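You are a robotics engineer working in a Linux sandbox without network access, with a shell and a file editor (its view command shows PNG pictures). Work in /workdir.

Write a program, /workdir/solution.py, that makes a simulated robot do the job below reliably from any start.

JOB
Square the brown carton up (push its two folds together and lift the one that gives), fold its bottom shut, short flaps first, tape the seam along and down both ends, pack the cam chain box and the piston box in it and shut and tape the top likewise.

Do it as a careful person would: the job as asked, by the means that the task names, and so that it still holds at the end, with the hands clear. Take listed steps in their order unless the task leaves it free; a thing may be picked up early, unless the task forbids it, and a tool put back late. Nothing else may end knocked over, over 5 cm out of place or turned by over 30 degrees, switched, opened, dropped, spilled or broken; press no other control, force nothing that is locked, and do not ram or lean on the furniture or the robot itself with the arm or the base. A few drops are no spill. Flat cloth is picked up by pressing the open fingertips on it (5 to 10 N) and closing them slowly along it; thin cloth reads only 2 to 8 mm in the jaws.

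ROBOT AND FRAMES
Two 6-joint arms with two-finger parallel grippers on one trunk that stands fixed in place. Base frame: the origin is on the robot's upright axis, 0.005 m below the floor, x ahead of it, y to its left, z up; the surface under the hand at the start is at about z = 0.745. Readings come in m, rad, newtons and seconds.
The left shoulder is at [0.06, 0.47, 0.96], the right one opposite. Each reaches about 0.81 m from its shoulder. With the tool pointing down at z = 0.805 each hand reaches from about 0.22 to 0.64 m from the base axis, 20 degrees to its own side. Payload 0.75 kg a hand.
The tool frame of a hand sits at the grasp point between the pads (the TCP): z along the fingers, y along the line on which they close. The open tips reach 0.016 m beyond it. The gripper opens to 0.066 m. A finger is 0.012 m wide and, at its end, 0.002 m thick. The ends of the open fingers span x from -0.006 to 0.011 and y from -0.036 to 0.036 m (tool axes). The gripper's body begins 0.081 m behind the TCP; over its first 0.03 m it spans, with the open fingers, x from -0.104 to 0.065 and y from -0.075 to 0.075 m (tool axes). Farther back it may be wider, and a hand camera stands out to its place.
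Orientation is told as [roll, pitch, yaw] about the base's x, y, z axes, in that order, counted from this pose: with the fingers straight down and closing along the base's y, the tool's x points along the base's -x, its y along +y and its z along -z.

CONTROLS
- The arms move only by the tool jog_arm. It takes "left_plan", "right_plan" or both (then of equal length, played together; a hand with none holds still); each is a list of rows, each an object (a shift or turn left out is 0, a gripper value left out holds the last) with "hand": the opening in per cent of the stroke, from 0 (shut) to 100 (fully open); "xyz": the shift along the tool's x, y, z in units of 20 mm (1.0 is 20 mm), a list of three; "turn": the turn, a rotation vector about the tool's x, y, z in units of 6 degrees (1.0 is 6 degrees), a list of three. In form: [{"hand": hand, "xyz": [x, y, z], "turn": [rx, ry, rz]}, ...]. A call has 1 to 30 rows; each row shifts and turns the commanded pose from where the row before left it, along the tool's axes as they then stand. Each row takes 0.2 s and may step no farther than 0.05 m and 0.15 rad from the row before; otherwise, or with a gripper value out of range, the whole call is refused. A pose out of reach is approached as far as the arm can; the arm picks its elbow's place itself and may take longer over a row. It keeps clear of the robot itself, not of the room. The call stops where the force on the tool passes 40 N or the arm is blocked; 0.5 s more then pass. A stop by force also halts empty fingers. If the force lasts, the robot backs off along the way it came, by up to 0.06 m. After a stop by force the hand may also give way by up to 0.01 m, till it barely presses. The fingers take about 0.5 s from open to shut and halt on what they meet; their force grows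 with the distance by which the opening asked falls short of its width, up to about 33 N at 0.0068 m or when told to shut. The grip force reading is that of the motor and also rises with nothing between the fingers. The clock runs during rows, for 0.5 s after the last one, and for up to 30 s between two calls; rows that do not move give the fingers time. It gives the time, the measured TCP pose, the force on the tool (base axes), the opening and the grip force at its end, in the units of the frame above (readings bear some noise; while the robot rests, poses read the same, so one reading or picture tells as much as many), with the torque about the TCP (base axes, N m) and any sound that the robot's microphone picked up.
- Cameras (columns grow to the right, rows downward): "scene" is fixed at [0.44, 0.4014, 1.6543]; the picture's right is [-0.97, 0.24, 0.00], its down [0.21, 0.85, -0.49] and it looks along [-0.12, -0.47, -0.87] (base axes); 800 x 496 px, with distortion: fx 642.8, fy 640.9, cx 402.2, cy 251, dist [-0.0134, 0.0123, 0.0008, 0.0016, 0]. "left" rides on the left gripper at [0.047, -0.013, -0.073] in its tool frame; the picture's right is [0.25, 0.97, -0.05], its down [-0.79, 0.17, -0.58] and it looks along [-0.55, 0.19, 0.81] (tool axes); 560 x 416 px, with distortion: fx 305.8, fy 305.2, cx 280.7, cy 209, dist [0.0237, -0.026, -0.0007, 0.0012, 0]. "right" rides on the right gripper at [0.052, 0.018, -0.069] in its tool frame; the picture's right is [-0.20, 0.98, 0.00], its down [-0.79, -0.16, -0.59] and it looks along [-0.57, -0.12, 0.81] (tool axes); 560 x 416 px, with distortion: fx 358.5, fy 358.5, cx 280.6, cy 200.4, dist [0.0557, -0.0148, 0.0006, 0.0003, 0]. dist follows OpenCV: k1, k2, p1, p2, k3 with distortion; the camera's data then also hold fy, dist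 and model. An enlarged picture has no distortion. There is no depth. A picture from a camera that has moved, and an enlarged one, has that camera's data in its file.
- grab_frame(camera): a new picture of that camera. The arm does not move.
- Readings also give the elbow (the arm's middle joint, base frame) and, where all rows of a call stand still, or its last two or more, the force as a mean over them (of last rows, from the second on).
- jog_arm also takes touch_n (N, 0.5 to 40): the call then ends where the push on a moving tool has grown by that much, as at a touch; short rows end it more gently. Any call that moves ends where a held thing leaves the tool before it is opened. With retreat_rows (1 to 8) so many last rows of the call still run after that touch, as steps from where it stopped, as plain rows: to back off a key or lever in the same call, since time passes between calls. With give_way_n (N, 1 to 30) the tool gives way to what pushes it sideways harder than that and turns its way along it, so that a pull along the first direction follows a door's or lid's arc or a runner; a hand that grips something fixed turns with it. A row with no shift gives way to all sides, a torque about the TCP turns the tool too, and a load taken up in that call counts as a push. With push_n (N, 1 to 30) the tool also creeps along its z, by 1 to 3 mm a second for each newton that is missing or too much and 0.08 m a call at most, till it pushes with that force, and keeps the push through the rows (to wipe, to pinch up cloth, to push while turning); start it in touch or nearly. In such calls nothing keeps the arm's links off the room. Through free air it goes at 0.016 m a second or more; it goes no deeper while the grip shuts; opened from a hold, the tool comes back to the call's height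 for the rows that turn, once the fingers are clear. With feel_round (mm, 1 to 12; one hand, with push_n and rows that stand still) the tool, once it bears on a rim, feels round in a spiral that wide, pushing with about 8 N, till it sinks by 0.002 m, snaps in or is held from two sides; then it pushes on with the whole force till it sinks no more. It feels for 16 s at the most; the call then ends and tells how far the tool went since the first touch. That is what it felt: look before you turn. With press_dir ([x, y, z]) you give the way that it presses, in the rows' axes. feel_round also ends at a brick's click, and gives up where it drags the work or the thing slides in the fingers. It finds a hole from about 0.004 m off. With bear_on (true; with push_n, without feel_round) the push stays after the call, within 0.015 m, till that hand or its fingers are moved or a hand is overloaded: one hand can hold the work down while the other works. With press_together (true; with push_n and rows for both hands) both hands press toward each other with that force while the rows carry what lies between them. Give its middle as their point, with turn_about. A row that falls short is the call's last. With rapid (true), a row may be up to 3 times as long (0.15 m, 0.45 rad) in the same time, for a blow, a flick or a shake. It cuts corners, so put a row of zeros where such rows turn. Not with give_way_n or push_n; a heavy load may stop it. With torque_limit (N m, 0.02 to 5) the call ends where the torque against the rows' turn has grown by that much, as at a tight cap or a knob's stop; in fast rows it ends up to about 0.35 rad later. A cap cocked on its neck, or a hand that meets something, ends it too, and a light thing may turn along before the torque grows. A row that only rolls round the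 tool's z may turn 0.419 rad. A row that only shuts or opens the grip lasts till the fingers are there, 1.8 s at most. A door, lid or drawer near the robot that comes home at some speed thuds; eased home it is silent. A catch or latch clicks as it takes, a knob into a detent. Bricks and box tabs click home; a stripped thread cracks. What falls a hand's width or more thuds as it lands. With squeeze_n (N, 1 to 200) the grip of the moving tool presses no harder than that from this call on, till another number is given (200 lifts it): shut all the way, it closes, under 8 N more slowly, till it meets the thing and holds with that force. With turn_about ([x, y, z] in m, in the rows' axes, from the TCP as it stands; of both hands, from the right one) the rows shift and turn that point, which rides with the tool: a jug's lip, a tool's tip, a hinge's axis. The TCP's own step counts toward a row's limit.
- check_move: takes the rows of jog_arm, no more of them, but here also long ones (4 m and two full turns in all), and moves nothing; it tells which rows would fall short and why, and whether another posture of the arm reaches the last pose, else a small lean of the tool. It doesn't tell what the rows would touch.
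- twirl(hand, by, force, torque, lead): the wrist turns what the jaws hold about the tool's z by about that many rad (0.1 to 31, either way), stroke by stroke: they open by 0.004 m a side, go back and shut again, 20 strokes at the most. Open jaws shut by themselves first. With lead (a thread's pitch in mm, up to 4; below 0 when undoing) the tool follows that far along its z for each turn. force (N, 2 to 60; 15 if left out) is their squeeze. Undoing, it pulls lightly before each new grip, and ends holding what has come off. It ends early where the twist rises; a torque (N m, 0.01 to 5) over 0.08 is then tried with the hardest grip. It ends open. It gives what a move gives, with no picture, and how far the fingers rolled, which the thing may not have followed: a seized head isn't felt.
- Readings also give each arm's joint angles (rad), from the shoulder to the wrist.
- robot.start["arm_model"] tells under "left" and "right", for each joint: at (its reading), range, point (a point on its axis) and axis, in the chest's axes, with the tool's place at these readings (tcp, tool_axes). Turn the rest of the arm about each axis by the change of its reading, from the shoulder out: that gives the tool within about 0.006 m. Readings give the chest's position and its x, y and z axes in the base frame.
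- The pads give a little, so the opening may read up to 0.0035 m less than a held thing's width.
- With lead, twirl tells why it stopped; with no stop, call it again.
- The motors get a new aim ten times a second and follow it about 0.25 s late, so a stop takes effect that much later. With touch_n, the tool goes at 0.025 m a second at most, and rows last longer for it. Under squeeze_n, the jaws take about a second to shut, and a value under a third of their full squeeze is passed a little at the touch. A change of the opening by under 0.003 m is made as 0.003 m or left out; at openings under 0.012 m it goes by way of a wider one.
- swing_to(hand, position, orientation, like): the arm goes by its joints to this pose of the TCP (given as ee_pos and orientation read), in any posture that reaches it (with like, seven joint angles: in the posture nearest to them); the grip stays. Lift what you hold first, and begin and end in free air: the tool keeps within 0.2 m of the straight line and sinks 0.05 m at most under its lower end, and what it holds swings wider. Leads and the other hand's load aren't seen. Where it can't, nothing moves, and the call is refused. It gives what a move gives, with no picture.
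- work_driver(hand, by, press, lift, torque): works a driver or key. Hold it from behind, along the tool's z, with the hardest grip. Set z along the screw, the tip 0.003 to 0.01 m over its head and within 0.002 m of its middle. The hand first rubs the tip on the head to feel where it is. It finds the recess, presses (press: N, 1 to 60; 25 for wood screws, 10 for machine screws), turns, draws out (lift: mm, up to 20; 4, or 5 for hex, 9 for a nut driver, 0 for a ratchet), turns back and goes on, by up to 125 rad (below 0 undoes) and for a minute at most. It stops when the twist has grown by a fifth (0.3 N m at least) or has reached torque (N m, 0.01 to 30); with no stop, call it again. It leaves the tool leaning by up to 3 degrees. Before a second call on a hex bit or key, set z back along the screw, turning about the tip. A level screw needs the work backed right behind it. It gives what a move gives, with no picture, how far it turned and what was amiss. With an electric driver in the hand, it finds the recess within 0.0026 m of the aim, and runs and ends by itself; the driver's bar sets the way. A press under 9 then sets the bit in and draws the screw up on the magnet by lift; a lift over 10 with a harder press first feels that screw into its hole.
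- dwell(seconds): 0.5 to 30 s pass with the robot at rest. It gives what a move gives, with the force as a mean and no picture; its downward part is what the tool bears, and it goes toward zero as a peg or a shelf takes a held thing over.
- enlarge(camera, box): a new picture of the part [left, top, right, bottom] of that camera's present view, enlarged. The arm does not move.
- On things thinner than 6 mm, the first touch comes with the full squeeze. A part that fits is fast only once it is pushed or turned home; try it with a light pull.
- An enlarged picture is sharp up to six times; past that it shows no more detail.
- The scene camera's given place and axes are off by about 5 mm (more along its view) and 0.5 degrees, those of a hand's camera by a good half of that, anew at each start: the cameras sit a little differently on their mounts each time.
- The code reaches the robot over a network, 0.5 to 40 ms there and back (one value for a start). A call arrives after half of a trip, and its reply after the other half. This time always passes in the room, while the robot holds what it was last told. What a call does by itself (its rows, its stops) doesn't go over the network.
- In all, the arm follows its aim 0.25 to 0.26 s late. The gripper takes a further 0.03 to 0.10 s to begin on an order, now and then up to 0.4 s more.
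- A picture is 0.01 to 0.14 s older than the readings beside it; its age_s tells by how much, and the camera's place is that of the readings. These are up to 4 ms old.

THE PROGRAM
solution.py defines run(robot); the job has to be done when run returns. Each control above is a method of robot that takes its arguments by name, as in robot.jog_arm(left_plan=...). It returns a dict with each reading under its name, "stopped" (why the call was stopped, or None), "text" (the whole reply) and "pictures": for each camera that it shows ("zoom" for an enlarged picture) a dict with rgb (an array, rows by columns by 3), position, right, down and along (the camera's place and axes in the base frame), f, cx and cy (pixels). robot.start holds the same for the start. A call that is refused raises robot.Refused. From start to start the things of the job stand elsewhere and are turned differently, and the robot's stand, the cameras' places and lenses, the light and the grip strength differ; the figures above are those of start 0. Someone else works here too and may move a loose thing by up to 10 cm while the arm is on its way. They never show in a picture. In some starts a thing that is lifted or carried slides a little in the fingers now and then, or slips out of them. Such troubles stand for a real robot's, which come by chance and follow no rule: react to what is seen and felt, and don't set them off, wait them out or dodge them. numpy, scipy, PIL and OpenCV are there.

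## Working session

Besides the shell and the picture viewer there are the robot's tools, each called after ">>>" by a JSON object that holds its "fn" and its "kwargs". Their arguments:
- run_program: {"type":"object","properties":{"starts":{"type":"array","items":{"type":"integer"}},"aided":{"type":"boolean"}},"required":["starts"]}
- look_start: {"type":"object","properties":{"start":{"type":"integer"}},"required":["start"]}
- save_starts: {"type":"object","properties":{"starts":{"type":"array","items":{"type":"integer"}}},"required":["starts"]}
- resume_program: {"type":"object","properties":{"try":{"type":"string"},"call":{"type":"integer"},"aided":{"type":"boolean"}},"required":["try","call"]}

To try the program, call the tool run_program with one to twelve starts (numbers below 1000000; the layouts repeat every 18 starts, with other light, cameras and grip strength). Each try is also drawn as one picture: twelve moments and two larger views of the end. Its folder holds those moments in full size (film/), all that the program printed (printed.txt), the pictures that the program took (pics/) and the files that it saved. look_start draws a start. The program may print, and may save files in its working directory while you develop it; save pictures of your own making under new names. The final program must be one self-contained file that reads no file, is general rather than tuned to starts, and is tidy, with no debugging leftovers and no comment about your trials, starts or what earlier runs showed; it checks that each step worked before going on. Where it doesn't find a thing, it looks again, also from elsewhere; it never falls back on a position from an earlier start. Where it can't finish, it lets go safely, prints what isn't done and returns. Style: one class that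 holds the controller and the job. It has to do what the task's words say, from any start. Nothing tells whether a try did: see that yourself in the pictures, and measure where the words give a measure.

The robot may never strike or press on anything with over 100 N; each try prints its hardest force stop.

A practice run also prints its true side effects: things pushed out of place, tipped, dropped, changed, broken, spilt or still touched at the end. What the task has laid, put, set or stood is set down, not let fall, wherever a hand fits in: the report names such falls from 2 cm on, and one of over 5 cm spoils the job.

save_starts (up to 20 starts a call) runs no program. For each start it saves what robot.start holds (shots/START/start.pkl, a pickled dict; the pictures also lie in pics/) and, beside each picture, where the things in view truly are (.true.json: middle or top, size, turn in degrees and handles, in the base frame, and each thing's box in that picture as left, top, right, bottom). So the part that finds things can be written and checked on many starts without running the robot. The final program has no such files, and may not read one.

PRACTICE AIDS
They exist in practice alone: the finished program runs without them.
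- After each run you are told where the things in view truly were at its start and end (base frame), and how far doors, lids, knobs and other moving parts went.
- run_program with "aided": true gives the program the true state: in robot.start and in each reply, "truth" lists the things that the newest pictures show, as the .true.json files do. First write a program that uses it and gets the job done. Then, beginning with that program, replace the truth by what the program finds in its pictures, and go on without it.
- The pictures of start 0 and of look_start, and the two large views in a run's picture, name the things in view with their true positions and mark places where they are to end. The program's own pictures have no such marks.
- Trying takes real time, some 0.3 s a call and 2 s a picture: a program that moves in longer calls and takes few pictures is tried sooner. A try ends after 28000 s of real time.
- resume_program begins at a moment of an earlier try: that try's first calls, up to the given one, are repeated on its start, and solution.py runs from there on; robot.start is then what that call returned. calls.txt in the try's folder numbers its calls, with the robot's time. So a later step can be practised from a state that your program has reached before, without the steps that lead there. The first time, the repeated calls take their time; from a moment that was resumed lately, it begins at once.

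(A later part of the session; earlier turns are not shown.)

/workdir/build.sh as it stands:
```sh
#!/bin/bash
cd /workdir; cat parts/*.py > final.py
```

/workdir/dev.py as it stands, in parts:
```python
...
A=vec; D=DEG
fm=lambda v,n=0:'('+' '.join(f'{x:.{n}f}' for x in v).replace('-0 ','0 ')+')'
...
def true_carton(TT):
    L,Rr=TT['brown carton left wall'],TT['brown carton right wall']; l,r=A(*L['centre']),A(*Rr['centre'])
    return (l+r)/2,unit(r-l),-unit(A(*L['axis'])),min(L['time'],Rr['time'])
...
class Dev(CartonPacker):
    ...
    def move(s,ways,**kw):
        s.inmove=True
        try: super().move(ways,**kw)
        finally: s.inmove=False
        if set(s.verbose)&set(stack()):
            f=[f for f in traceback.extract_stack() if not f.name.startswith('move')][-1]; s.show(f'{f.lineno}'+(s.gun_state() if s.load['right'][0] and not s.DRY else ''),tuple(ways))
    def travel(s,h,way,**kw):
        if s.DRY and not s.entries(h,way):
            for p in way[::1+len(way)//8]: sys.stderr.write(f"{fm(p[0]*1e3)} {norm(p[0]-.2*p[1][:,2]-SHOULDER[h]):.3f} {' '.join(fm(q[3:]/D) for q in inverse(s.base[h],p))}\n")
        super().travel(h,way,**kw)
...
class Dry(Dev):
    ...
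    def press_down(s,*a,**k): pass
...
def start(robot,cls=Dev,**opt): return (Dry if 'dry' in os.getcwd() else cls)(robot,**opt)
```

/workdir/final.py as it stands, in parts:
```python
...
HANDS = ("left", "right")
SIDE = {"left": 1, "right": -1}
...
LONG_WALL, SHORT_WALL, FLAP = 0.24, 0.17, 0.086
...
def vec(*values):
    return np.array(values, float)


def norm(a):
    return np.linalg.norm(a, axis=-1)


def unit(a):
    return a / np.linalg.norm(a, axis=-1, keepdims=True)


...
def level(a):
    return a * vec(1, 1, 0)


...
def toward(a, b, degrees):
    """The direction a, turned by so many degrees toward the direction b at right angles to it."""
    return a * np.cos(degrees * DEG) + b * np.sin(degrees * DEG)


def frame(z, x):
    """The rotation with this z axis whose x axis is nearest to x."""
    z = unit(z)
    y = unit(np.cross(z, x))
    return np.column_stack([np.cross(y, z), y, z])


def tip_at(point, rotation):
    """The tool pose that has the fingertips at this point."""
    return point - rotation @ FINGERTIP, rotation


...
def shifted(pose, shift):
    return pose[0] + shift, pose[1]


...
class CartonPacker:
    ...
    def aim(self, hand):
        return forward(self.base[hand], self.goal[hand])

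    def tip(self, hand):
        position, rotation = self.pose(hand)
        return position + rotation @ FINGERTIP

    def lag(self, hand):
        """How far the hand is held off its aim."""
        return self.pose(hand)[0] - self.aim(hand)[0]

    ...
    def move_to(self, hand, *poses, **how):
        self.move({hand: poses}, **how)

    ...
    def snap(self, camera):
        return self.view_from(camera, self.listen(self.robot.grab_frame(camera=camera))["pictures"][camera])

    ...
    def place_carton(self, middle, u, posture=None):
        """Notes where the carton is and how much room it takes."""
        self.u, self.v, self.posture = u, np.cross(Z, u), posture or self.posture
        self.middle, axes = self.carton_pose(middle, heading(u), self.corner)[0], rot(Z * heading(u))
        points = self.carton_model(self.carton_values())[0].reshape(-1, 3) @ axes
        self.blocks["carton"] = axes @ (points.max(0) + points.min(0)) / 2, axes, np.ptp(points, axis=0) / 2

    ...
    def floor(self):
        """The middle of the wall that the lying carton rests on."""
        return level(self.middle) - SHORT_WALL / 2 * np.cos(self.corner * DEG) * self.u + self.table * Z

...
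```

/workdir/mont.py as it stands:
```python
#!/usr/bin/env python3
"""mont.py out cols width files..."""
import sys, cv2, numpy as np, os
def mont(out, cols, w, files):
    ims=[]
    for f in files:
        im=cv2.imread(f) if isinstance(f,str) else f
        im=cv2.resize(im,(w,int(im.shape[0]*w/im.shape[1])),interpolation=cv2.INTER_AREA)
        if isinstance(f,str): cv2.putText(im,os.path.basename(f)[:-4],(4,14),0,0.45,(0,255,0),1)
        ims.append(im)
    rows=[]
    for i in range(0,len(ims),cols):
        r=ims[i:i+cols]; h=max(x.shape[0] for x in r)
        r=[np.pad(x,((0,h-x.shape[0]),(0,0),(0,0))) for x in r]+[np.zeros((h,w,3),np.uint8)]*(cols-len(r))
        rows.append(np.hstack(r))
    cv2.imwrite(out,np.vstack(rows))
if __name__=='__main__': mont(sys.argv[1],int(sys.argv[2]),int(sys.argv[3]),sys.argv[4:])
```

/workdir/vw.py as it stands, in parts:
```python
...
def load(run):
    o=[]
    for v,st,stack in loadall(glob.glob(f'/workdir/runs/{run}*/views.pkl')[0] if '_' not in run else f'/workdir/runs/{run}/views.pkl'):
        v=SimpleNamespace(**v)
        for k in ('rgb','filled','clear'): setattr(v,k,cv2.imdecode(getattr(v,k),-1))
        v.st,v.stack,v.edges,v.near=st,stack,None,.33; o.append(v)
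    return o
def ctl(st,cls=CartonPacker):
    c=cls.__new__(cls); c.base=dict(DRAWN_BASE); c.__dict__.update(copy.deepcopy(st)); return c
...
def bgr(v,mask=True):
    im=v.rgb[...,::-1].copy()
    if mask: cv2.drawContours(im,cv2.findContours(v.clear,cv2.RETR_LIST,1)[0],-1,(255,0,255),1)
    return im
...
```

```bash
cd /workdir; cat parts/15_cameras.py; cat vw.py; cat ed.py; cat runs/087_start60/log.txt | cut -c1-400; ls runs/087_start60 runs/087_start60/film
```

```text
    # ------------------------------------------------------------------------------ cameras
    def snap(self, camera):
        return self.view_from(camera, self.listen(self.robot.grab_frame(camera=camera))["pictures"][camera])

    def close_up(self, point, radius):
        """The scene camera's enlarged view of what lies within this radius of a point."""
        whole = self.view_from("scene", self.robot.start["pictures"]["scene"])
        pixel, depth = project(whole, point)
        size = vec(*whole.clear.shape[::-1])
        half = np.minimum(radius * whole.focal / depth, size / 2)
        box = np.clip(pixel, half, size - half) + np.outer((-1, 1), half)
        return self.view_from("scene", self.listen(self.robot.enlarge(camera="scene", box=box.astype(int).ravel().tolist()))["pictures"]["zoom"])

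    def view_from(self, camera, picture):
        """The picture freed of distortion, with the joints' readings at this moment."""
        lens = np.array([[picture["f"], 0, picture["cx"]], [0, picture.get("fy", picture["f"]), picture["cy"]], [0, 0, 1]])
        view = SimpleNamespace(camera=camera, focal=lens.diagonal()[:2], centre=lens[:2, 2], edges=None, near=0.33,
                               readings={hand: self.joints(hand) - self.offset[hand] for hand in HANDS})
        view.rgb, view.filled = (cv2.undistort(layer, lens, vec(*picture.get("dist", np.zeros(5))))
                                 for layer in (picture["rgb"], np.full(picture["rgb"].shape[:2], 255, np.uint8)))
        self.locate(view)
        self.mask_arms(view)
        return view

    def locate(self, view, play=0):
        """Works out where the view's camera truly was."""
        camera = view.camera
        carrier = forward(self.base[camera], view.readings[camera] + self.offset[camera] + play) if camera in HANDS else ORIGIN
        view.eye, view.axes = composed(carrier, self.mount[camera])

    def mask_arms(self, view):
        """Marks the pixels that no part of the arms hides."""
        view.clear = view.filled // 255
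        for hand in HANDS:
            q = view.readings[hand] + self.offset[hand]
            (position, rotation), (_, shoulder, elbow, *_), _ = chain(self.base[hand], q)
            balls = np.vstack([self.arm_balls(hand, q)[-7 if hand == view.camera else len(self.held[hand]):],
                               np.c_[np.linspace(shoulder - 0.08 * Z, elbow, 8), np.full(8, 0.045)]])
            for pixel, depth, radius in zip(*project(view, balls[:, :3]), balls[:, 3] + 0.008):
                if depth > radius + 0.03:
                    cv2.circle(view.clear, pixel.astype(int).tolist(), int(view.focal[0] * radius / depth), 0, -1)
            for side in (-1, 1):
                pixels, depth = project(view, position + (FINGER_CORNERS + self.opening(hand) / 2 * Y) * vec(1, side, 1) @ rotation.T)
                if depth.min() > 0:
                    cv2.fillConvexPoly(view.clear, cv2.convexHull(pixels.astype("i4")), 0)
        view.clear = cv2.erode(view.clear, np.ones((7, 7)), borderValue=0)

    def look(self, hand, eye, target, rolls=range(0, 360, 30), wrist=0):
        """Takes the hand's camera to a place and faces the target. Gives a list of that view, empty if there is no way."""
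        along, (place, axes) = unit(target - eye), self.mount[hand]
        other_arm, options = self.arm_balls(OTHER[hand], self.goal[OTHER[hand]]), []
        for roll in rolls:
            rotation = frame(along, np.cross(along, Z)) @ rot(Z * roll * DEG) @ rot(-X * 5 * DEG) @ axes.T  # above the fingers
            options += [q for q in self.postures(hand, (eye - rotation @ place, rotation))
                        if q[4] * wrist >= 0 and abs(q[4]) > 0.25 and q[2] > 0.75 and self.clearances(hand, q, other_arm).min() > 0.02]
        if not options:
            return []
        easiest = min(options, key=lambda q: abs(q - self.goal[hand]).sum())
        self.travel(hand, [forward(self.base[hand], easiest)], wrist=easiest[4])
        if hand in self.carried or self.opening(hand) > 0.06:
            self.dwell(0.5)
        else:
            self.grip(hand, 100)
        return [self.snap(hand)]

    def overview(self, hand):
        """Views from above of the hand's half of the table."""
        stations = {"left": ((0.48, 0.42), (0.22, 0.2), (0, -0.1)), "right": ((-0.55, -0.55), (-0.3, -0.2))}[hand]
        return [view for y, target in stations for view in self.look(hand, vec(0.32, y, 1.2), vec(0.42, target, 0.75))]

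    def rest(self, hand):
        """Takes the hand up and out to its own side."""
        self.travel(hand, [(vec(0.3, 0.6 * SIDE[hand], 1.1), frame(toward(-Z, X, 20), -X))], wrist=1)

    def calibrate(self, views):
        """Finds the joints' offsets and the cameras' mounts with which all views agree on where things are.

        This is a bundle adjustment. Gives the points that it used.
        """
        points, sightings = match_features(views)
        if len(points) < 60:
            raise RuntimeError("the cameras see too little to calibrate the arms")
        seen_in, point = sightings[:, :2].T.astype(int)
        flat = np.array([(pixel - views[i].centre) / views[i].focal for i, pixel in zip(seen_in, sightings[:, 2:])])
        spreads = {camera: np.repeat(spread, 3) for camera, spread in MOUNT_SPREAD.items()} | dict.fromkeys(range(len(views)), PLAY_SPREAD)
        for hand in HANDS:
            spreads[hand, "offset"], spreads[hand, "base"] = OFFSET_SPREAD, BASE_SPREAD
        slot, prior = {key: k for k, key in enumerate(spreads)}, np.concatenate(list(spreads.values())) ** -2.0
        change, offset, base, mount = np.zeros((len(slot), 6)), self.offset, self.base, self.mount
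        for tolerance in np.maximum(0.05 * 0.75 ** np.arange(24), 0.002):
            effect = np.zeros((len(views), 6, len(slot), 6))  # of the unknowns on the place and turn of each view
            for i, view in enumerate(views):
                self.locate(view, change[slot[i]])
                effect[i, :, slot[view.camera]] = np.kron(np.eye(2), view.axes)
                if view.camera in HANDS:
                    _, pivots, axes = chain(self.base[view.camera], view.readings[view.camera] + self.offset[view.camera])
                    effect[i, :, slot[i]] = effect[i, :, slot[view.camera, "offset"]] = np.c_[np.cross(axes, view.eye - pivots), axes].T
                    effect[i, :, slot[view.camera, "base"]] = np.eye(6) + np.kron([[0, 1], [0, 0]], skew(pivots[0] - view.eye))
            axes = np.array([view.axes for view in views])[seen_in]
            sight = points[point] - np.array([view.eye for view in views])[seen_in]
            local = np.einsum("nji,nj->ni", axes, sight)
            depth = np.maximum(local[:, 2:], 0.05)
            error = local[:, :2] / depth - flat
            weight = (tolerance ** 2 + (error ** 2).sum(1, keepdims=True)) ** -0.5
            by_point = (axes[:, :, :2] - axes[:, :, 2:] * (local[:, :2] / depth)[:, None]).swapaxes(1, 2) * (weight / depth)[:, None]
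            by_rest = np.concatenate([-by_point, by_point @ skew(sight)], 2) @ effect.reshape(len(views), 6, -1)[seen_in]
            rest = np.concatenate([by_rest, (error * weight)[..., None]], 2)
            sums = np.zeros((len(points), 3, 3 + rest.shape[2]))
            np.add.at(sums, point, by_point.swapaxes(1, 2) @ np.concatenate([by_point, rest], 2))
            follows = np.linalg.solve(sums[..., :3] + 10 * np.eye(3), sums[..., 3:])  # the points are eliminated first
            rest = (rest - by_point @ follows[point]).reshape(-1, rest.shape[2])
            normal = rest.T @ rest
            step = -np.linalg.solve(normal[:-1, :-1] + np.diag(prior), normal[:-1, -1] + prior * change.ravel())
            points, change = points - follows @ np.r_[step, 1], change + step.reshape(-1, 6)
            self.offset = {hand: offset[hand] + change[slot[hand, "offset"]] for hand in HANDS}
            self.base = {hand: nudged(base[hand], change[slot[hand, "base"]]) for hand in HANDS}
            self.mount = {camera: nudged(mount[camera], change[slot[camera]]) for camera in mount}
        if np.median(norm(error)) > 0.003:
            raise RuntimeError("the cameras' views do not agree")
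        return points[np.bincount(point, norm(error) < 0.003) >= 3]

"""recorded views: load(run) -> list of (view, state, stack); ctl(state) -> controller"""
import os; os.system('/workdir/build.sh')
from dev import *
from mont import mont
def load(run):
    o=[]
    for v,st,stack in loadall(glob.glob(f'/workdir/runs/{run}*/views.pkl')[0] if '_' not in run else f'/workdir/runs/{run}/views.pkl'):
        v=SimpleNamespace(**v)
        for k in ('rgb','filled','clear'): setattr(v,k,cv2.imdecode(getattr(v,k),-1))
        v.st,v.stack,v.edges,v.near=st,stack,None,.33; o.append(v)
    return o
def ctl(st,cls=CartonPacker):
    c=cls.__new__(cls); c.base=dict(DRAWN_BASE); c.__dict__.update(copy.deepcopy(st)); return c
def marks(run): return loadall(f'/workdir/runs/{run}/marks.pkl')
def TT(st,name): return next((t for n,t in st['TT'].items() if n.endswith(name)),None)
def bgr(v,mask=True):
    im=v.rgb[...,::-1].copy()
    if mask: cv2.drawContours(im,cv2.findContours(v.clear,cv2.RETR_LIST,1)[0],-1,(255,0,255),1)
    return im
def dots(im,v,P,col=(0,255,0),k=1,o=0):
    for p in ((project(v,P)[0]-o+.5)*k-.5).round().astype(int):
        if 0<=p[0]<im.shape[1] and 0<=p[1]<im.shape[0]: im[p[1],p[0]]=col
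    return im
def ortho(v,o,a,b,w,h,res):
    xs,ys=np.meshgrid(np.arange(-w,w,res),np.arange(-h,h,res)); px=project(v,o+xs[...,None]*a+ys[...,None]*b)[0].astype('f4')
    im=cv2.remap(v.rgb[...,::-1],px[...,0],px[...,1],cv2.INTER_CUBIC)
    for t in np.arange(-.3,.3,.01):
        n=round(t*100); L=10 if n%5==0 else 4
        cv2.line(im,(round((t+w)/res),0),(round((t+w)/res),L),(0,255,0)); cv2.line(im,(0,round((t+h)/res)),(L,round((t+h)/res)),(0,255,0))
        if n%5==0: cv2.putText(im,str(n),(round((t+w)/res),22),0,.35,(0,255,0)); cv2.putText(im,str(n),(12,round((t+h)/res)),0,.35,(0,255,0))
    return im
def surveyed(run):
    V=[v for v in load(run) if 'survey' in v.stack]; st=marks(run)[0]; c=ctl(st)
    for v in V: c.locate(v)
    return V,st,c
def draw(v,shape=None,edges=True):
    im=bgr(v,False)
    if edges: im[edge_distances(v).min(0)==0]=(255,255,0)
    if shape is not None:
        sh,way,w,sl=sighted(v,shape); e=project(v,shape[0][sh,:2])[0]; near,cl=support(v,e[:,0],way,2.2*sl); e[:,0]=2*e[:,0]-e[:,1]
        for (a,b),n,c in zip(e,near,cl):
            if c: cv2.line(im,(a*16).astype(int),(b*16).astype(int),(0,255,0) if n>0 else (0,0,255),1,8,4)
    return im
def groups(run):
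    """consecutive views taken in the same innermost job method"""
    G=[]
    for v in load(run):
        key=tuple(n for n in v.stack if n not in('f','view_from','snap','close_up','look','<listcomp>','attempt','run','<lambda>'))
        if G and G[-1][0]==key and G[-1][1][-1].camera!='scene': G[-1][1].append(v)
        else: G.append((key,[v]))
    return G
def crop(im,v,p,r):
    u,d=project(v,p); w=int(r*v.focal[0]/d); return cv2.getRectSubPix(im,(2*w,int(1.5*w)),tuple(map(float,u)))
def stock(run):
    """calibrated survey of a run: controller, above, aslant, points (cached)"""
    V=[v for v in load(run) if 'survey' in v.stack]; V=V[:[v.camera for v in V].index('scene')+1]; c=ctl(V[-1].st,Dev); c.DRY=False; c.line=''
    top=[v for v in V if 'overview' in v.stack or v.camera=='scene']; rest=[v for v in V if not any(v is t for t in top)]; f=f'/tmp/cal_{run}.pkl'
    if not os.path.exists(f): P=c.calibrate(top+rest); pickle.dump((P,c.offset,c.base,c.mount,[(v.eye,v.axes) for v in V]),open(f,'wb'))
    P,c.offset,c.base,c.mount,E=pickle.load(open(f,'rb'))
    for v,e in zip(V,E): v.eye,v.axes=e
    return c,top,rest,P
"""from ed import rep: exact, unique replacement in parts/*.py or dev.py"""
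import glob,re
def rep(a,b,files=None):
    F=[f for f in files or glob.glob('/workdir/parts/*.py')+['/workdir/dev.py'] if a in open(f).read()]
    assert len(F)==1 and open(F[0]).read().count(a)==1,(F,a[:60])
    s=open(F[0]).read(); open(F[0],'w').write(s.replace(a,b))
def redef(name,text):
    """replace the def of that name (function or method) in parts by text"""
    for f in glob.glob('/workdir/parts/*.py'):
        s=open(f).read(); m=re.search(r'^( *)def '+name+r'\(.*\n(?:\n*\1 .*\n)*',s,re.M)
        if m: open(f,'w').write(s[:m.start()]+(text.strip('\n')+'\n' if text else '')+s[m.end()+(0 if text else 1 if m[1] else 2):]); return
    raise KeyError(name)
MARK survey @180.1@ w2 b[0 0 0 0] t[0 0 0 0]  car85 car91(0 0 0 0) gun91(2 2 1 -0) cam50 cam81 cam93 cam50 cam81 cam93(-2 -1 1 0) pis28 pis28 pis28 pis33 pis45 pis45 pis55 pis90 pis88 pis34 pis41 pis39 pis26 pis32 pis30(-1 0 1 -0) lea93 x395 z744 18s  
MARK setting @223.1@   pis43 pis36 pis34 pis61 pis95 pis93 pis95(-2 0 1 0) pis93  
MARK setting @264.9@   cam29 cam61 cam84 cam84(-2 -1 0 0) cam91  
MARK placing @307.2@   car89 car88(0 0 0 0)  
MARK placing @341.2@   car84 car87(0 0 0 0)  
FAIL ['square_up:1431', 'open_folds:1409', 'play:643']  car90    l(-1 0 -1)(-3 0 -2)N r(0 0 -1)(-1 -1 -1)N t[0 0 0 1] 
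Trouble: a move was stopped (stopped in row 11 (right hand): the force on the tool passed its limit at 40 N (the readings are from after the stop); the commanded pose is now the measured one).
FAIL ['find:1082']  car6 car6 car15 car16 car14 car15 car18 car18 car21 car16 car19 car21 car2 car2 car14 car17 car17 car16 car12 car12 car12 car11 car18 car15 car10 car10 car14 car18 car17 car15 car14 car14 car14 car16 car13 car11    l(0 0 1)(11 6 8)N r(0 0 -1)(10 -6 9)N b[1 1 -2 -1] t[1 0 -1 1] thud
Trouble: the carton is not to be seen.
FAIL ['find:1082']  car7 car7 car18 car15 car12 car20 car14 car14 car21 car19 car19 car19 car8 car8 car15 car17 car19 car19 car15 car15 car16 car16 car15 car14 car9 car9 car14 car19 car17 car16 car12 car12 car11 car15 car14 car14    l(1 0 1)(11 6 8)N r(-1 3 -1)(10 -7 9)N  
Trouble: the carton is not to be seen.
Not done: squaring the carton up; standing it bottom up; folding the bottom's short flaps; shutting and taping the bottom; laying it on its side; standing it top up; packing the cam chain box; packing the piston box; folding the top's short flaps; shutting and taping the top.
MARK end @780.4@    
runs/087_start60:
calls.txt
film
film.png
log.txt
marks.pkl
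pics
printed.txt
solution.py
start.pkl
v00_fail.png
v01_fail.png
v02_fail.png
views.pkl

runs/087_start60/film:
00_0s.png
01_32s.png
02_85s.png
03_128s.png
04_189s.png
05_243s.png
06_339s.png
07_428s.png
08_515s.png
09_603s.png
10_702s.png
11_780s.png
```

```bash
cd /workdir; awk '{print}' runs/087_start60/calls.txt | awk '$0 ~ /3[3-9][0-9]\.|4[0-4][0-9]\./' | cut -c1-160 | head -90
```

```text
181 330.4 s jog_arm
182 332.5 s jog_arm
183 332.5 s grab_frame
184 336.3 s jog_arm
185 339.3 s jog_arm
186 339.3 s grab_frame
187 339.3 s grab_frame
188 341.2 s dwell
189 344.5 s jog_arm
190 346.6 s jog_arm
191 350.2 s jog_arm
192 352.3 s jog_arm
193 352.3 s grab_frame
194 352.4 s grab_frame
195 352.4 s grab_frame
196 355.4 s jog_arm
197 356.2 s jog_arm
198 356.9 s jog_arm
199 357.6 s jog_arm
200 358.3 s jog_arm
201 359.1 s jog_arm
202 359.8 s jog_arm
203 360.5 s jog_arm
204 361.2 s jog_arm
205 362.8 s jog_arm
206 363.9 s jog_arm
207 365.0 s jog_arm
208 366.0 s jog_arm
209 367.1 s jog_arm
210 368.0 s jog_arm
211 368.9 s jog_arm
212 369.9 s jog_arm
213 370.8 s jog_arm
214 371.7 s jog_arm
215 372.6 s jog_arm
216 374.0 s jog_arm
217 375.1 s jog_arm
218 376.6 s jog_arm
219 378.5 s jog_arm
220 381.2 s jog_arm
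221 382.0 s swing_to
222 382.7 s swing_to
223 382.8 s grab_frame
224 384.3 s dwell
225 385.1 s swing_to
226 385.8 s swing_to
227 386.7 s jog_arm
228 392.1 s jog_arm
229 396.7 s jog_arm
230 403.2 s jog_arm
231 404.2 s jog_arm
232 404.9 s swing_to
233 407.0 s jog_arm
234 407.1 s grab_frame
235 411.6 s jog_arm
236 414.2 s jog_arm
237 414.2 s grab_frame
238 414.2 s grab_frame
239 425.9 s swing_to
240 426.9 s dwell
241 426.9 s grab_frame
242 428.0 s dwell
243 428.0 s grab_frame
244 428.1 s grab_frame
245 438.1 s jog_arm
246 439.0 s jog_arm
247 443.6 s jog_arm
248 447.7 s jog_arm
249 448.8 s dwell
250 448.8 s grab_frame
```

View /workdir/runs/087_start60/v00_fail.png

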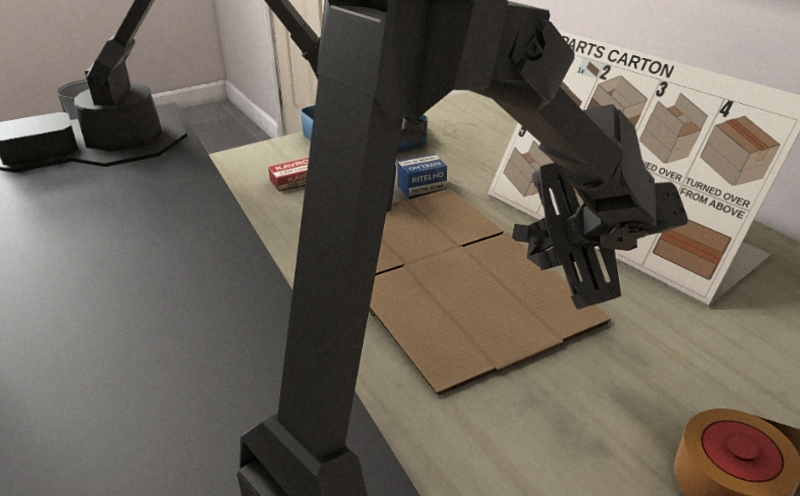

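```bash
cd /workdir; cat > solution.py <<'E'
import sys; sys.path.insert(0,'/workdir')
from dev import *
class X1(Dev):
    def show(s,tag='',hands=HANDS):
        if s.DRY: return
        s.snap('scene')
        t=s.TT.get('brown carton left wall')
        print(' ',tag,' '.join(h[0]+fm((s.tip(h)-s.floor())@np.c_[s.u,s.v,Z]*1e3,1)+fm(s.lag(h)@np.c_[s.u,s.v,Z]*1e3)+fm(s.reply[h+'_wrist_force'])+'N' for h in HANDS),t and f"{t['now']:.1f}",fm(A(*s.TT['brown carton right wall']['centre'])*1e3))
def run(robot): start(robot,X1,giveup=1,verbose=('open_folds',),stop='open_folds').run()
E
python3 dry.py 087_start60:188 | tail -3
```

```text
087_start60 ok 
```

>>> {"fn": "resume_program", "kwargs": {"try": "087_start60", "call": 188, "aided": true}}

```text
start 60: the program ran to its end; ended at 385 s after 56 calls; force stops 0; side effects: parts carton right is still touched; parts carton back is still touched; parts carton left is still touched; picture: runs/088_start60/film.png
truly, at the start (base frame, m): brown carton middle [0.392, -0.082, 0.745], turned -64.0 degrees; cam chain box middle [0.279, 0.212, 0.757], turned -91.0 degrees; brown carton inside top [0.352, -0.101, 0.831], turned -64.0 degrees; piston box middle [0.379, 0.214, 0.769], turned 114.0 degrees; brown carton left top flap middle [0.457, -0.011, 0.752], turned to 0.0 degrees (shut 90.0, open 0.0); brown carton left bottom flap middle [0.295, -0.09, 0.752], turned to 0.0 degrees (shut 90.0, open 0.0); brown carton left wall middle [0.376, -0.05, 0.752], turned to 2.0 degrees (shut 90.0, open 0.0); brown carton front bottom flap middle [0.307, -0.123, 0.745], turned to 0.0 degrees (shut 90.0, open 0.0); brown carton front top flap middle [0.476, -0.04, 0.745], turned to 0.0 degrees (shut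 90.0, open 0.0); yellow towel middle [0.537, 0.454, 0.775], its own corners [[0.5, 0.445, 0.748], [0.448, 0.373, 0.766], [0.556, 0.338, 0.802], [0.598, 0.571, 0.762]], 26% lying open; blue towel tub middle [0.514, 0.451, 0.771], turned -85.0 degrees; brown carton back bottom flap middle [0.382, -0.276, 0.754], turned to 0.0 degrees (shut 90.0, open 0.0); brown carton back wall middle [0.467, -0.234, 0.754], turned to 178.0 degrees (shut 90.0, open 0.0); brown carton right bottom flap middle [0.401, -0.305, 0.748], turned to -0.0 degrees (shut 90.0, open 0.0); brown carton right wall middle [0.482, -0.266, 0.748], turned to 2.0 degrees (shut 90.0, open 0.0); brown carton back top flap middle [0.551, -0.193, 0.754], turned to 0.0 degrees (shut 90.0, open 0.0)
truly, at the end (base frame, m): brown carton middle [0.41, 0.016, 0.746], turned -93.0 degrees; cam chain box middle [0.339, 0.346, 0.757], turned 1.0 degrees; brown carton left wall middle [0.416, 0.144, 0.834], turned to 95.0 degrees (shut 90.0, open 0.0); brown carton right wall middle [0.405, -0.1, 0.831], turned to 95.0 degrees (shut 90.0, open 0.0); brown carton left bottom flap middle [0.326, 0.148, 0.834], turned to 0.0 degrees (shut 90.0, open 0.0); brown carton left top flap middle [0.506, 0.14, 0.834], turned to 0.0 degrees (shut 90.0, open 0.0); brown carton right top flap middle [0.495, -0.104, 0.831], turned to 0.0 degrees (shut 90.0, open 0.0); brown carton back wall middle [0.411, 0.029, 0.919], turned to 85.0 degrees (shut 90.0, open 0.0); brown carton right bottom flap middle [0.315, -0.096, 0.831], turned to 0.0 degrees (shut 90.0, open 0.0); brown carton back top flap middle [0.504, 0.024, 0.919], turned to 0.0 degrees (shut 90.0, open 0.0); brown carton front bottom flap middle [0.316, 0.02, 0.746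], turned to 0.0 degrees (shut 90.0, open 0.0); brown carton back bottom flap middle [0.317, 0.033, 0.919], turned to 0.0 degrees (shut 90.0, open 0.0); brown carton front top flap middle [0.504, 0.011, 0.746], turned to 0.0 degrees (shut 90.0, open 0.0); blue towel tub middle [0.514, 0.451, 0.771], turned -85.0 degrees; yellow towel middle [0.537, 0.454, 0.775], its own corners [[0.5, 0.445, 0.748], [0.448, 0.373, 0.766], [0.556, 0.338, 0.802], [0.598, 0.571, 0.762]], 26% lying open; carton leaflet middle [0.751, -0.053, 0.876], turned -77.0 degrees
truly, parts that move: brown carton left top flap turns from 90 (shut) to 0 (open) degrees: 0 at the start, 0 to 0 on the way, 0 at the end; brown carton left bottom flap turns from 90 (shut) to 0 (open) degrees: 0 at the start, 0 to 0 on the way, 0 at the end; brown carton left wall turns from 90 (shut) to 0 (open) degrees: 2 at the start, 2 to 95 on the way, 95 at the end; brown carton front bottom flap turns from 90 (shut) to 0 (open) degrees: 0 at the start, 0 to 0 on the way, 0 at the end; brown carton front top flap turns from 90 (shut) to 0 (open) degrees: 0 at the start, 0 to 0 on the way, 0 at the end; brown carton back bottom flap turns from 90 (shut) to 0 (open) degrees: 0 at the start, 0 to 0 on the way, 0 at the end; brown carton back wall turns from 90 (shut) to 0 (open) degrees: 178 at the start, 85 to 178 on the way, 85 at the end; brown carton right bottom flap turns from 90 (shut) to 0 (open) degrees: -0 at the start, -0 to -0 on the way, 0 at the end
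```

```bash
cd /workdir; cat runs/088_start60/log.txt | cut -c1-220
```

```text
from 087_start60
  1395 l(-141.0 0.4 6.3)(1 0 2)(-10 7 8)N r(312.7 2.2 12.2)(1 2 1)(-12 -2 8)N 2.0 (397 -185 748)
  704 l(-140.6 0.0 5.1)(1 0 3)(-10 7 8)N r(312.7 2.4 9.7)(1 2 0)(-12 -1 8)N 2.0 (397 -185 748)
  704 l(-140.7 -0.3 4.5)(1 0 3)(-11 6 8)N r(312.8 2.9 8.4)(1 3 1)(-10 -1 7)N 2.0 (397 -185 748)
  704 l(-140.8 -0.4 2.9)(1 -1 3)(-10 6 8)N r(312.8 2.7 6.2)(1 3 1)(-8 -3 9)N 2.0 (397 -185 748)
  704 l(-140.8 -0.8 0.8)(1 -1 3)(-11 6 8)N r(312.6 2.9 4.2)(1 3 1)(-8 -2 8)N 2.0 (397 -185 748)
  704 l(-140.5 -0.3 0.6)(1 0 5)(-16 10 14)N r(311.9 2.1 1.5)(0 2 0)(-11 -3 9)N 2.0 (397 -185 748)
  704 l(-140.5 -0.3 0.5)(1 0 5)(-15 10 14)N r(311.6 1.9 -1.0)(0 2 -0)(-12 -1 8)N 2.0 (397 -185 748)
  704 l(-140.5 -0.2 0.5)(2 0 5)(-15 9 14)N r(311.6 2.0 -1.1)(0 2 2)(-16 -5 16)N 2.0 (397 -185 748)
  1401 l(-140.5 -1.4 5.6)(1 -1 3)(11 -7 -12)N r(310.4 1.2 10.5)(-1 1 2)(13 2 -13)N 2.0 (397 -185 748)
  1401 l(-133.9 -2.6 4.4)(2 -3 3)(-10 6 8)N r(305.2 0.4 8.4)(-1 0 1)(-11 -3 9)N 2.0 (397 -185 748)
  1401 l(-129.1 -1.8 3.1)(1 -2 2)(-11 7 9)N r(299.6 0.3 6.7)(0 0 0)(-10 -3 8)N 2.0 (397 -185 748)
  1401 l(-122.5 -1.2 2.4)(2 -1 1)(-10 7 8)N r(293.7 0.4 7.5)(-1 0 0)(-7 -3 -2)N 2.0 (397 -185 748)
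  1403 l(-116.2 1.3 2.9)(-1 1 1)(-11 11 8)N r(291.9 2.2 7.5)(2 2 0)(-10 -6 7)N 2.0 (398 -188 748)
  1406 l(-116.7 1.4 2.8)(-2 1 1)(-12 13 10)N r(291.5 3.6 6.7)(8 3 -1)(-10 -16 12)N 2.0 (399 -188 748)
  1406 l(-117.5 2.0 2.8)(-3 2 1)(-12 14 10)N r(290.7 4.7 6.6)(10 4 -1)(-14 -19 12)N 2.0 (400 -187 748)
  1406 l(-117.7 2.3 2.8)(-3 2 1)(-11 14 10)N r(290.6 2.8 6.6)(10 3 -4)(6 -14 -11)N 2.0 (399 -187 748)
  1406 l(-118.6 3.1 2.8)(-4 3 1)(-10 16 11)N r(289.4 4.4 8.8)(13 4 -4)(-4 -19 -10)N 2.7 (400 -186 749)
  1406 l(-119.6 4.0 3.0)(-5 4 1)(-11 16 11)N r(288.4 6.0 10.6)(15 6 -5)(-5 -19 -10)N 3.3 (402 -185 750)
  1406 l(-120.4 4.5 2.8)(-5 4 1)(-10 18 11)N r(287.3 7.9 15.5)(18 8 -6)(-1 -21 -9)N 5.0 (403 -184 752)
  1406 l(-121.4 5.2 2.6)(-6 5 1)(-10 18 14)N r(285.2 10.7 26.1)(19 10 -3)(-1 -22 -9)N 8.5 (406 -183 757)
  1406 l(-121.9 5.5 2.5)(-7 5 0)(-10 20 13)N r(282.6 11.1 38.0)(20 11 -2)(-7 -26 -7)N 12.6 (406 -181 763)
  1406 l(-122.3 5.9 2.6)(-7 6 1)(-10 20 13)N r(276.8 12.4 56.3)(20 12 0)(-6 -26 -4)N 19.1 (407 -178 773)
  1406 l(-122.7 6.1 2.3)(-8 6 0)(-8 19 9)N r(262.1 12.8 87.2)(16 12 5)(-7 -23 1)N 30.6 (408 -171 788)
  1409 l(-117.2 1.1 0.9)(-2 1 -1)(-11 12 5)N r(111.1 5.3 172.1)(-1 5 6)(-14 -15 7)N 95.0 (405 -100 832)
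MARK open_folds @384.6@ w95  car84 car87(0 0 0 0) car89  
```

```bash
cd /workdir; cat > solution.py <<'E'
import sys; sys.path.insert(0,'/workdir')
from dev import *
class X1(Dev):
    def trial(self,hl,hr):
        self.snap('scene'); self.snap('left'); self.snap('right')
        if not self.DRY:
            m,u,_,_=true_carton(self.TT); self.corner=2; self.place_carton(m+self.gauge,unit(level(u))); c0=self.TT['brown carton left wall']['now']
        else: c0=0
        floor, u, v, start = self.floor(), self.u, self.v, self.corner
        rotation = {hand: frame(toward(-Z, SIDE[hand] * u, 45), -v) for hand in HANDS}
        raised = dict.fromkeys(HANDS, 0)
        def at_fold(hand, push, angle=start, height=0):
            diagonal = LONG_WALL * u + SHORT_WALL * toward(u, Z, angle)
            point = push * u + 0.004 * Z if hand == "left" else diagonal - push * unit(diagonal) + 0.005 * Z
            return tip_at(floor - LONG_WALL / 2 * u + point + (height + raised[hand]) * Z, rotation[hand])
        if not getattr(self,'there',0):
            for hand in HANDS:
                self.travel(hand, [at_fold(hand, -0.022, height=0.07), at_fold(hand, -0.022, 2), at_fold(hand, 0.01, 90)], grip=0)
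        self.there=1
        self.move({hand: [at_fold(hand, -0.022)] for hand in HANDS}, step=0.008)
        self.press_down(HANDS, 0.003)
        touch={hand:self.tip(hand)[2] for hand in HANDS}
        wanted = {hand: self.tip(hand)[2] + {"left": hl, "right": hr}[hand]/1e3 for hand in HANDS}
        raised = {hand: self.tip(hand)[2] - self.table - 0.0015 for hand in HANDS}
        for push in (-0.022, -0.016, -0.01, -0.005):
            self.move({hand: [at_fold(hand, push)] for hand in HANDS}, step=0.003)
            raised = {hand: raised[hand] + 0.6 * (wanted[hand] - self.tip(hand)[2]) for hand in HANDS}
        self.move({"left": [at_fold("left", 0.005)], "right": [at_fold("right", 0)]}, step=0.004)
        push = 0.006; H=lambda:fm([(self.tip(h)[2]-touch[h])*1e3 for h in HANDS],1); o=H(); span=lambda:norm(self.tip('left')-self.tip('right'))*1e3
        for i,angle in enumerate(start + vec(0, 0, 1, 2, 3, 5, 8, 12)):
            self.move_to("right", at_fold("right", push, angle), step=0.004)
            if i==1: o+=H(); s0=span()
            spare = 28 - max(map(self.force, HANDS))
            push = min(push + np.clip(spare / 2000, -0.004, 0.005), np.interp(angle, (10, 30), (0.028, 0.015)))
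        self.snap('scene'); self.snap('left'); self.snap('right')
        print(hl,hr,f'c0 {c0}',fm([(touch[h]-self.table)*1e3 for h in HANDS],1),o,f'{s0:.1f} {span()-s0:.1f}',self.DRY or self.TT['brown carton left wall']['now'],self.DRY or f"z{self.TT['brown carton right wall']['centre'][2]*1e3:.0f}",fm(map(self.force,HANDS)))
        self.move_to("right",at_fold('right',.008,8),at_fold('right',0.002,2),step=.004)
        self.move({'left':[at_fold('left',0.004)],'right':[at_fold('right',-.022)]},step=.004)
        self.move({hand:[at_fold(hand,-.022),at_fold(hand,-.022,height=.02)] for hand in HANDS},step=.006)
    def run(s):
        for hl,hr in [(3,9),(3,8),(3,7),(3,6),(3,5),(3,10),(3,11),(3,12),(3,13),(3,14),(1,10),(2,10),(4,10),(5,10),(6,10),(7,10),(5,8),(1,8),(5,12),(1,12)]:
            try: s.trial(hl,hr)
            except RuntimeError as e: print(hl,hr,e); s.move({h:[shifted(s.aim(h),-.04*SIDE[h]*s.u+.02*Z)] for h in HANDS})
def run(robot):
    if 'dry' in os.getcwd():
        class X2(X1,Dry): pass
        return X2(robot).run()
    X1(robot).run()
E
python3 dry.py 087_start60:188 | tail -3
```

```text
087_start60 ok 
```

>>> {"fn": "resume_program", "kwargs": {"try": "087_start60", "call": 188, "aided": true}}

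```text
start 60: the program ran to its end; ended at 871 s after 556 calls; force stops 0; side effects: none; picture: runs/089_start60/film.png
truly, at the start (base frame, m): brown carton middle [0.392, -0.082, 0.745], turned -64.0 degrees; cam chain box middle [0.279, 0.212, 0.757], turned -91.0 degrees; brown carton inside top [0.352, -0.101, 0.831], turned -64.0 degrees; piston box middle [0.379, 0.214, 0.769], turned 114.0 degrees; brown carton left top flap middle [0.457, -0.011, 0.752], turned to 0.0 degrees (shut 90.0, open 0.0); brown carton left bottom flap middle [0.295, -0.09, 0.752], turned to 0.0 degrees (shut 90.0, open 0.0); brown carton left wall middle [0.376, -0.05, 0.752], turned to 2.0 degrees (shut 90.0, open 0.0); brown carton front bottom flap middle [0.307, -0.123, 0.745], turned to 0.0 degrees (shut 90.0, open 0.0); brown carton front top flap middle [0.476, -0.04, 0.745], turned to 0.0 degrees (shut 90.0, open 0.0); yellow towel middle [0.537, 0.454, 0.775], its own corners [[0.5, 0.445, 0.748], [0.448, 0.373, 0.766], [0.556, 0.338, 0.802], [0.598, 0.571, 0.762]], 26% lying open; blue towel tub middle [0.514, 0.451, 0.771], turned -85.0 degrees; brown carton back bottom flap middle [0.382, -0.276, 0.754], turned to 0.0 degrees (shut 90.0, open 0.0); brown carton back wall middle [0.467, -0.234, 0.754], turned to 178.0 degrees (shut 90.0, open 0.0); brown carton right bottom flap middle [0.401, -0.305, 0.748], turned to -0.0 degrees (shut 90.0, open 0.0); brown carton right wall middle [0.482, -0.266, 0.748], turned to 2.0 degrees (shut 90.0, open 0.0); brown carton back top flap middle [0.551, -0.193, 0.754], turned to 0.0 degrees (shut 90.0, open 0.0)
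truly, at the end (base frame, m): brown carton middle [0.401, -0.027, 0.745], turned -93.0 degrees; cam chain box middle [0.339, 0.346, 0.757], turned 1.0 degrees; piston box middle [0.521, 0.228, 0.769], turned 176.0 degrees; brown carton right wall middle [0.39, -0.232, 0.748], turned to 2.0 degrees (shut 90.0, open 0.0); brown carton left wall middle [0.402, 0.008, 0.752], turned to 2.0 degrees (shut 90.0, open 0.0); brown carton back wall middle [0.392, -0.197, 0.754], turned to 178.0 degrees (shut 90.0, open 0.0); brown carton left bottom flap middle [0.313, 0.013, 0.751], turned to 0.2 degrees (shut 90.0, open 0.0); brown carton right bottom flap middle [0.3, -0.227, 0.748], turned to -0.1 degrees (shut 90.0, open 0.0); brown carton left top flap middle [0.492, 0.003, 0.752], turned to -0.1 degrees (shut 90.0, open 0.0); brown carton back top flap middle [0.485, -0.202, 0.754], turned to 0.4 degrees (shut 90.0, open 0.0); brown carton back bottom flap middle [0.298, -0.192, 0.754], turned to 0.4 degrees (shut 90.0, open 0.0); brown carton front bottom flap middle [0.307, -0.022, 0.745], turned to 0.0 degrees (shut 90.0, open 0.0); brown carton front top flap middle [0.494, -0.032, 0.745], turned to 0.0 degrees (shut 90.0, open 0.0); red tape gun middle [0.461, -0.509, 0.772], turned 9.0 degrees; blue towel tub middle [0.518, 0.463, 0.771], turned -89.0 degrees; yellow towel middle [0.542, 0.462, 0.776], its own corners [[0.504, 0.455, 0.748], [0.448, 0.386, 0.775], [0.562, 0.345, 0.798], [0.611, 0.581, 0.766]], 27% lying open
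truly, parts that move: brown carton left top flap turns from 90 (shut) to 0 (open) degrees: 0 at the start, -0.1 to 0.1 on the way, -0.1 at the end; brown carton left bottom flap turns from 90 (shut) to 0 (open) degrees: 0 at the start, 0 to 0.2 on the way, 0.2 at the end; brown carton left wall turns from 90 (shut) to 0 (open) degrees: 2 at the start, 2 to 12.8 on the way, 2 at the end; brown carton front bottom flap turns from 90 (shut) to 0 (open) degrees: 0 at the start, 0 to 0 on the way, 0 at the end; brown carton front top flap turns from 90 (shut) to 0 (open) degrees: 0 at the start, 0 to 0 on the way, 0 at the end; brown carton back bottom flap turns from 90 (shut) to 0 (open) degrees: 0 at the start, 0 to 0.4 on the way, 0.4 at the end; brown carton back wall turns from 90 (shut) to 0 (open) degrees: 178 at the start, 167.2 to 178 on the way, 178 at the end; brown carton right bottom flap turns from 90 (shut) to 0 (open) degrees: -0 at the start, -0.1 to -0 on the way, -0.1 at the end
```

```bash
cd /workdir; cat runs/089_start60/log.txt | cut -c1-220
```

```text
from 087_start60
3 9 c0 2.0 (5.2 -1.0) (2.5 8.8)(3.0 8.0) 397.7 -14.1 2.0 z770 (20 20)
3 8 c0 2.0 (0.4 -1.0) (2.5 7.1)(2.4 5.0) 408.3 -1.8 12.8 z764 (26 27)
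3 7 c0 2.0 (5.1 -0.7) (3.1 6.8)(3.4 6.3) 393.7 -11.9 2.0 z770 (19 20)
3 6 c0 2.0 (5.8 -0.8) (2.7 6.3)(2.8 5.1) 392.2 -13.3 2.0 z768 (20 17)
3 5 c0 2.0 (0.5 -0.8) (2.6 5.2)(2.3 2.5) 407.8 -1.8 11.8 z762 (23 27)
3 10 c0 2.0 (7.1 10.4) (2.9 10.9)(2.9 9.6) 389.0 -20.6 2.0 z748 (12 10)
3 11 c0 2.0 (7.5 8.3) (4.3 10.6)(4.4 10.5) 387.7 -20.3 2.0 z748 (15 10)
3 12 c0 2.0 (3.9 15.0) (3.5 11.6)(3.4 11.2) 388.8 -19.3 2.0 z748 (14 11)
3 13 c0 2.0 (0.6 15.0) (2.7 13.4)(2.7 12.3) 390.1 -19.4 2.0 z748 (12 10)
3 14 c0 2.0 (0.5 15.8) (2.9 13.3)(2.8 13.0) 388.2 -19.1 2.0 z748 (11 9)
1 10 c0 2.0 (0.6 17.7) (2.5 8.4)(2.5 8.5) 388.0 -18.2 2.0 z748 (15 10)
2 10 c0 2.0 (0.7 18.8) (2.2 9.3)(2.2 9.6) 388.5 -19.7 2.0 z748 (14 11)
4 10 c0 2.0 (0.7 19.8) (4.8 9.7)(4.8 8.6) 389.4 -19.1 2.0 z748 (16 12)
5 10 c0 2.0 (0.6 19.9) (5.7 10.0)(5.8 9.7) 388.4 -18.7 2.0 z748 (12 12)
6 10 c0 2.0 (0.6 19.3) (7.2 9.9)(7.2 10.5) 389.5 -20.5 2.0 z748 (15 11)
7 10 c0 2.0 (0.6 21.8) (7.0 10.0)(7.0 9.4) 390.1 -21.8 2.0 z748 (16 11)
5 8 c0 2.0 (0.5 22.9) (6.1 7.1)(6.1 7.1) 388.7 -19.7 2.0 z748 (15 11)
1 8 c0 2.0 (0.6 22.4) (0.8 6.7)(0.8 7.6) 389.5 -19.8 2.0 z748 (15 11)
5 12 c0 2.0 (0.7 23.3) (3.7 12.3)(3.6 12.2) 389.4 -18.0 2.0 z748 (16 11)
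1 12 c0 2.0 (0.7 24.8) (0.7 12.0)(0.6 11.0) 388.4 -18.9 2.0 z748 (15 11)
```

```bash
cd /workdir; python3 - <<'E'
from vw import *
V=load('087_start60')
W=[v for v in V if 350<v.st['reply']['time_s']<430]
print([(v.camera,v.st['reply']['time_s']) for v in W])
import inspect; print(inspect.signature(mont))
for v in W:
    t=v.st['TT']; print(v.st['reply']['time_s'],[(t[k]['centre'],t[k]['time']) for k in ('brown carton left wall','brown carton right wall')])
c=ctl(W[3].st); print([(c.tip(h)-c.floor())@np.c_[c.u,c.v,Z] for h in HANDS])
mont([bgr(W[i],False) for i in (0,1,4,5,6,7)],3,420)
E
```

```text
[('left', 352.3), ('right', 352.3), ('scene', 352.3), ('scene', 382.7), ('left', 407.0), ('right', 414.2), ('scene', 414.2), ('left', 426.9), ('right', 428.0), ('scene', 428.0)]
(out, cols, w, files)
352.3 [([0.406, 0.055, 0.752], 352.3), ([0.397, -0.185, 0.748], 352.3)]
352.3 [([0.406, 0.055, 0.752], 352.3), ([0.397, -0.185, 0.748], 352.3)]
352.3 [([0.406, 0.055, 0.752], 352.3), ([0.397, -0.185, 0.748], 352.3)]
382.7 [([0.419, 0.078, 0.756], 382.7), ([0.425, -0.162, 0.745], 382.7)]
407.0 [([0.36, 0.102, 0.952], 407.0), ([0.208, 0.005, 0.794], 407.0)]
414.2 [([0.36, 0.102, 0.952], 414.2), ([0.208, 0.005, 0.794], 414.2)]
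414.2 [([0.36, 0.102, 0.952], 414.2), ([0.208, 0.005, 0.794], 414.2)]
426.9 [([0.36, 0.103, 0.952], 426.9), ([0.208, 0.005, 0.794], 414.2)]
428.0 [([0.36, 0.103, 0.952], 428.0), ([0.208, 0.005, 0.794], 414.2)]
428.0 [([0.36, 0.103, 0.952], 428.0), ([0.208, 0.005, 0.794], 414.2)]
[array([-0.121 ,  0.009 ,  0.0145]), array([0.2431, 0.0318, 0.1422])]Traceback (most recent call last):
  File "<stdin>", line 9, in <module>
TypeError: mont() missing 1 required positional argument: 'files'
```

View /workdir/view/a.png

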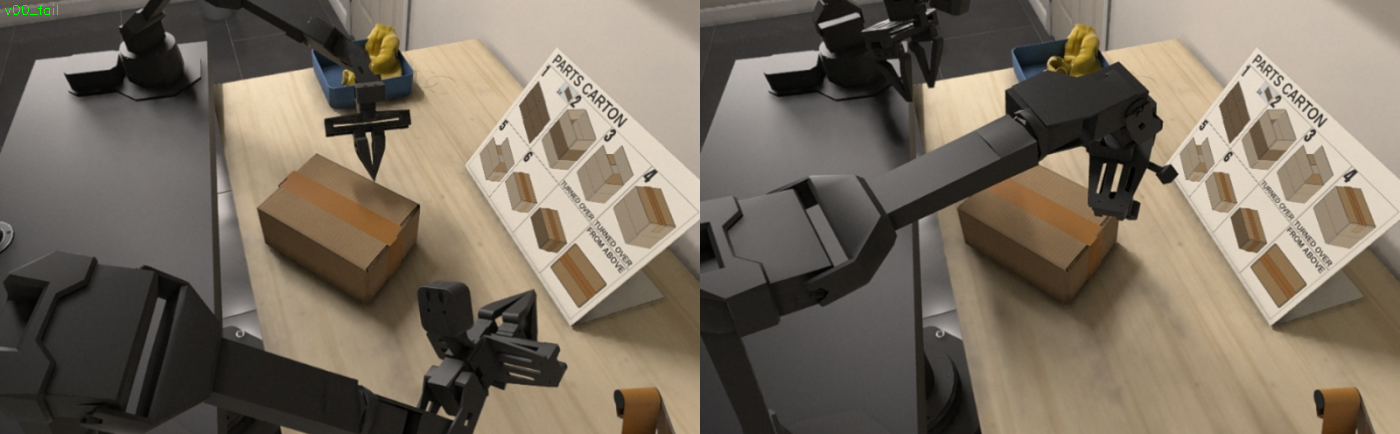

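```bash
cd /workdir; cat mont.py; python3 - <<'E'
from vw import *
V=load('087_start60')
W=[v for v in V if 350<v.st['reply']['time_s']<430]
mont('view/a.png',3,440,[bgr(W[i],False) for i in (0,1,4,5,6,7)])
E
```

```text
#!/usr/bin/env python3
"""mont.py out cols width files..."""
import sys, cv2, numpy as np, os
def mont(out, cols, w, files):
    ims=[]
    for f in files:
        im=cv2.imread(f) if isinstance(f,str) else f
        im=cv2.resize(im,(w,int(im.shape[0]*w/im.shape[1])),interpolation=cv2.INTER_AREA)
        if isinstance(f,str): cv2.putText(im,os.path.basename(f)[:-4],(4,14),0,0.45,(0,255,0),1)
        ims.append(im)
    rows=[]
    for i in range(0,len(ims),cols):
        r=ims[i:i+cols]; h=max(x.shape[0] for x in r)
        r=[np.pad(x,((0,h-x.shape[0]),(0,0),(0,0))) for x in r]+[np.zeros((h,w,3),np.uint8)]*(cols-len(r))
        rows.append(np.hstack(r))
    cv2.imwrite(out,np.vstack(rows))
if __name__=='__main__': mont(sys.argv[1],int(sys.argv[2]),int(sys.argv[3]),sys.argv[4:])
```

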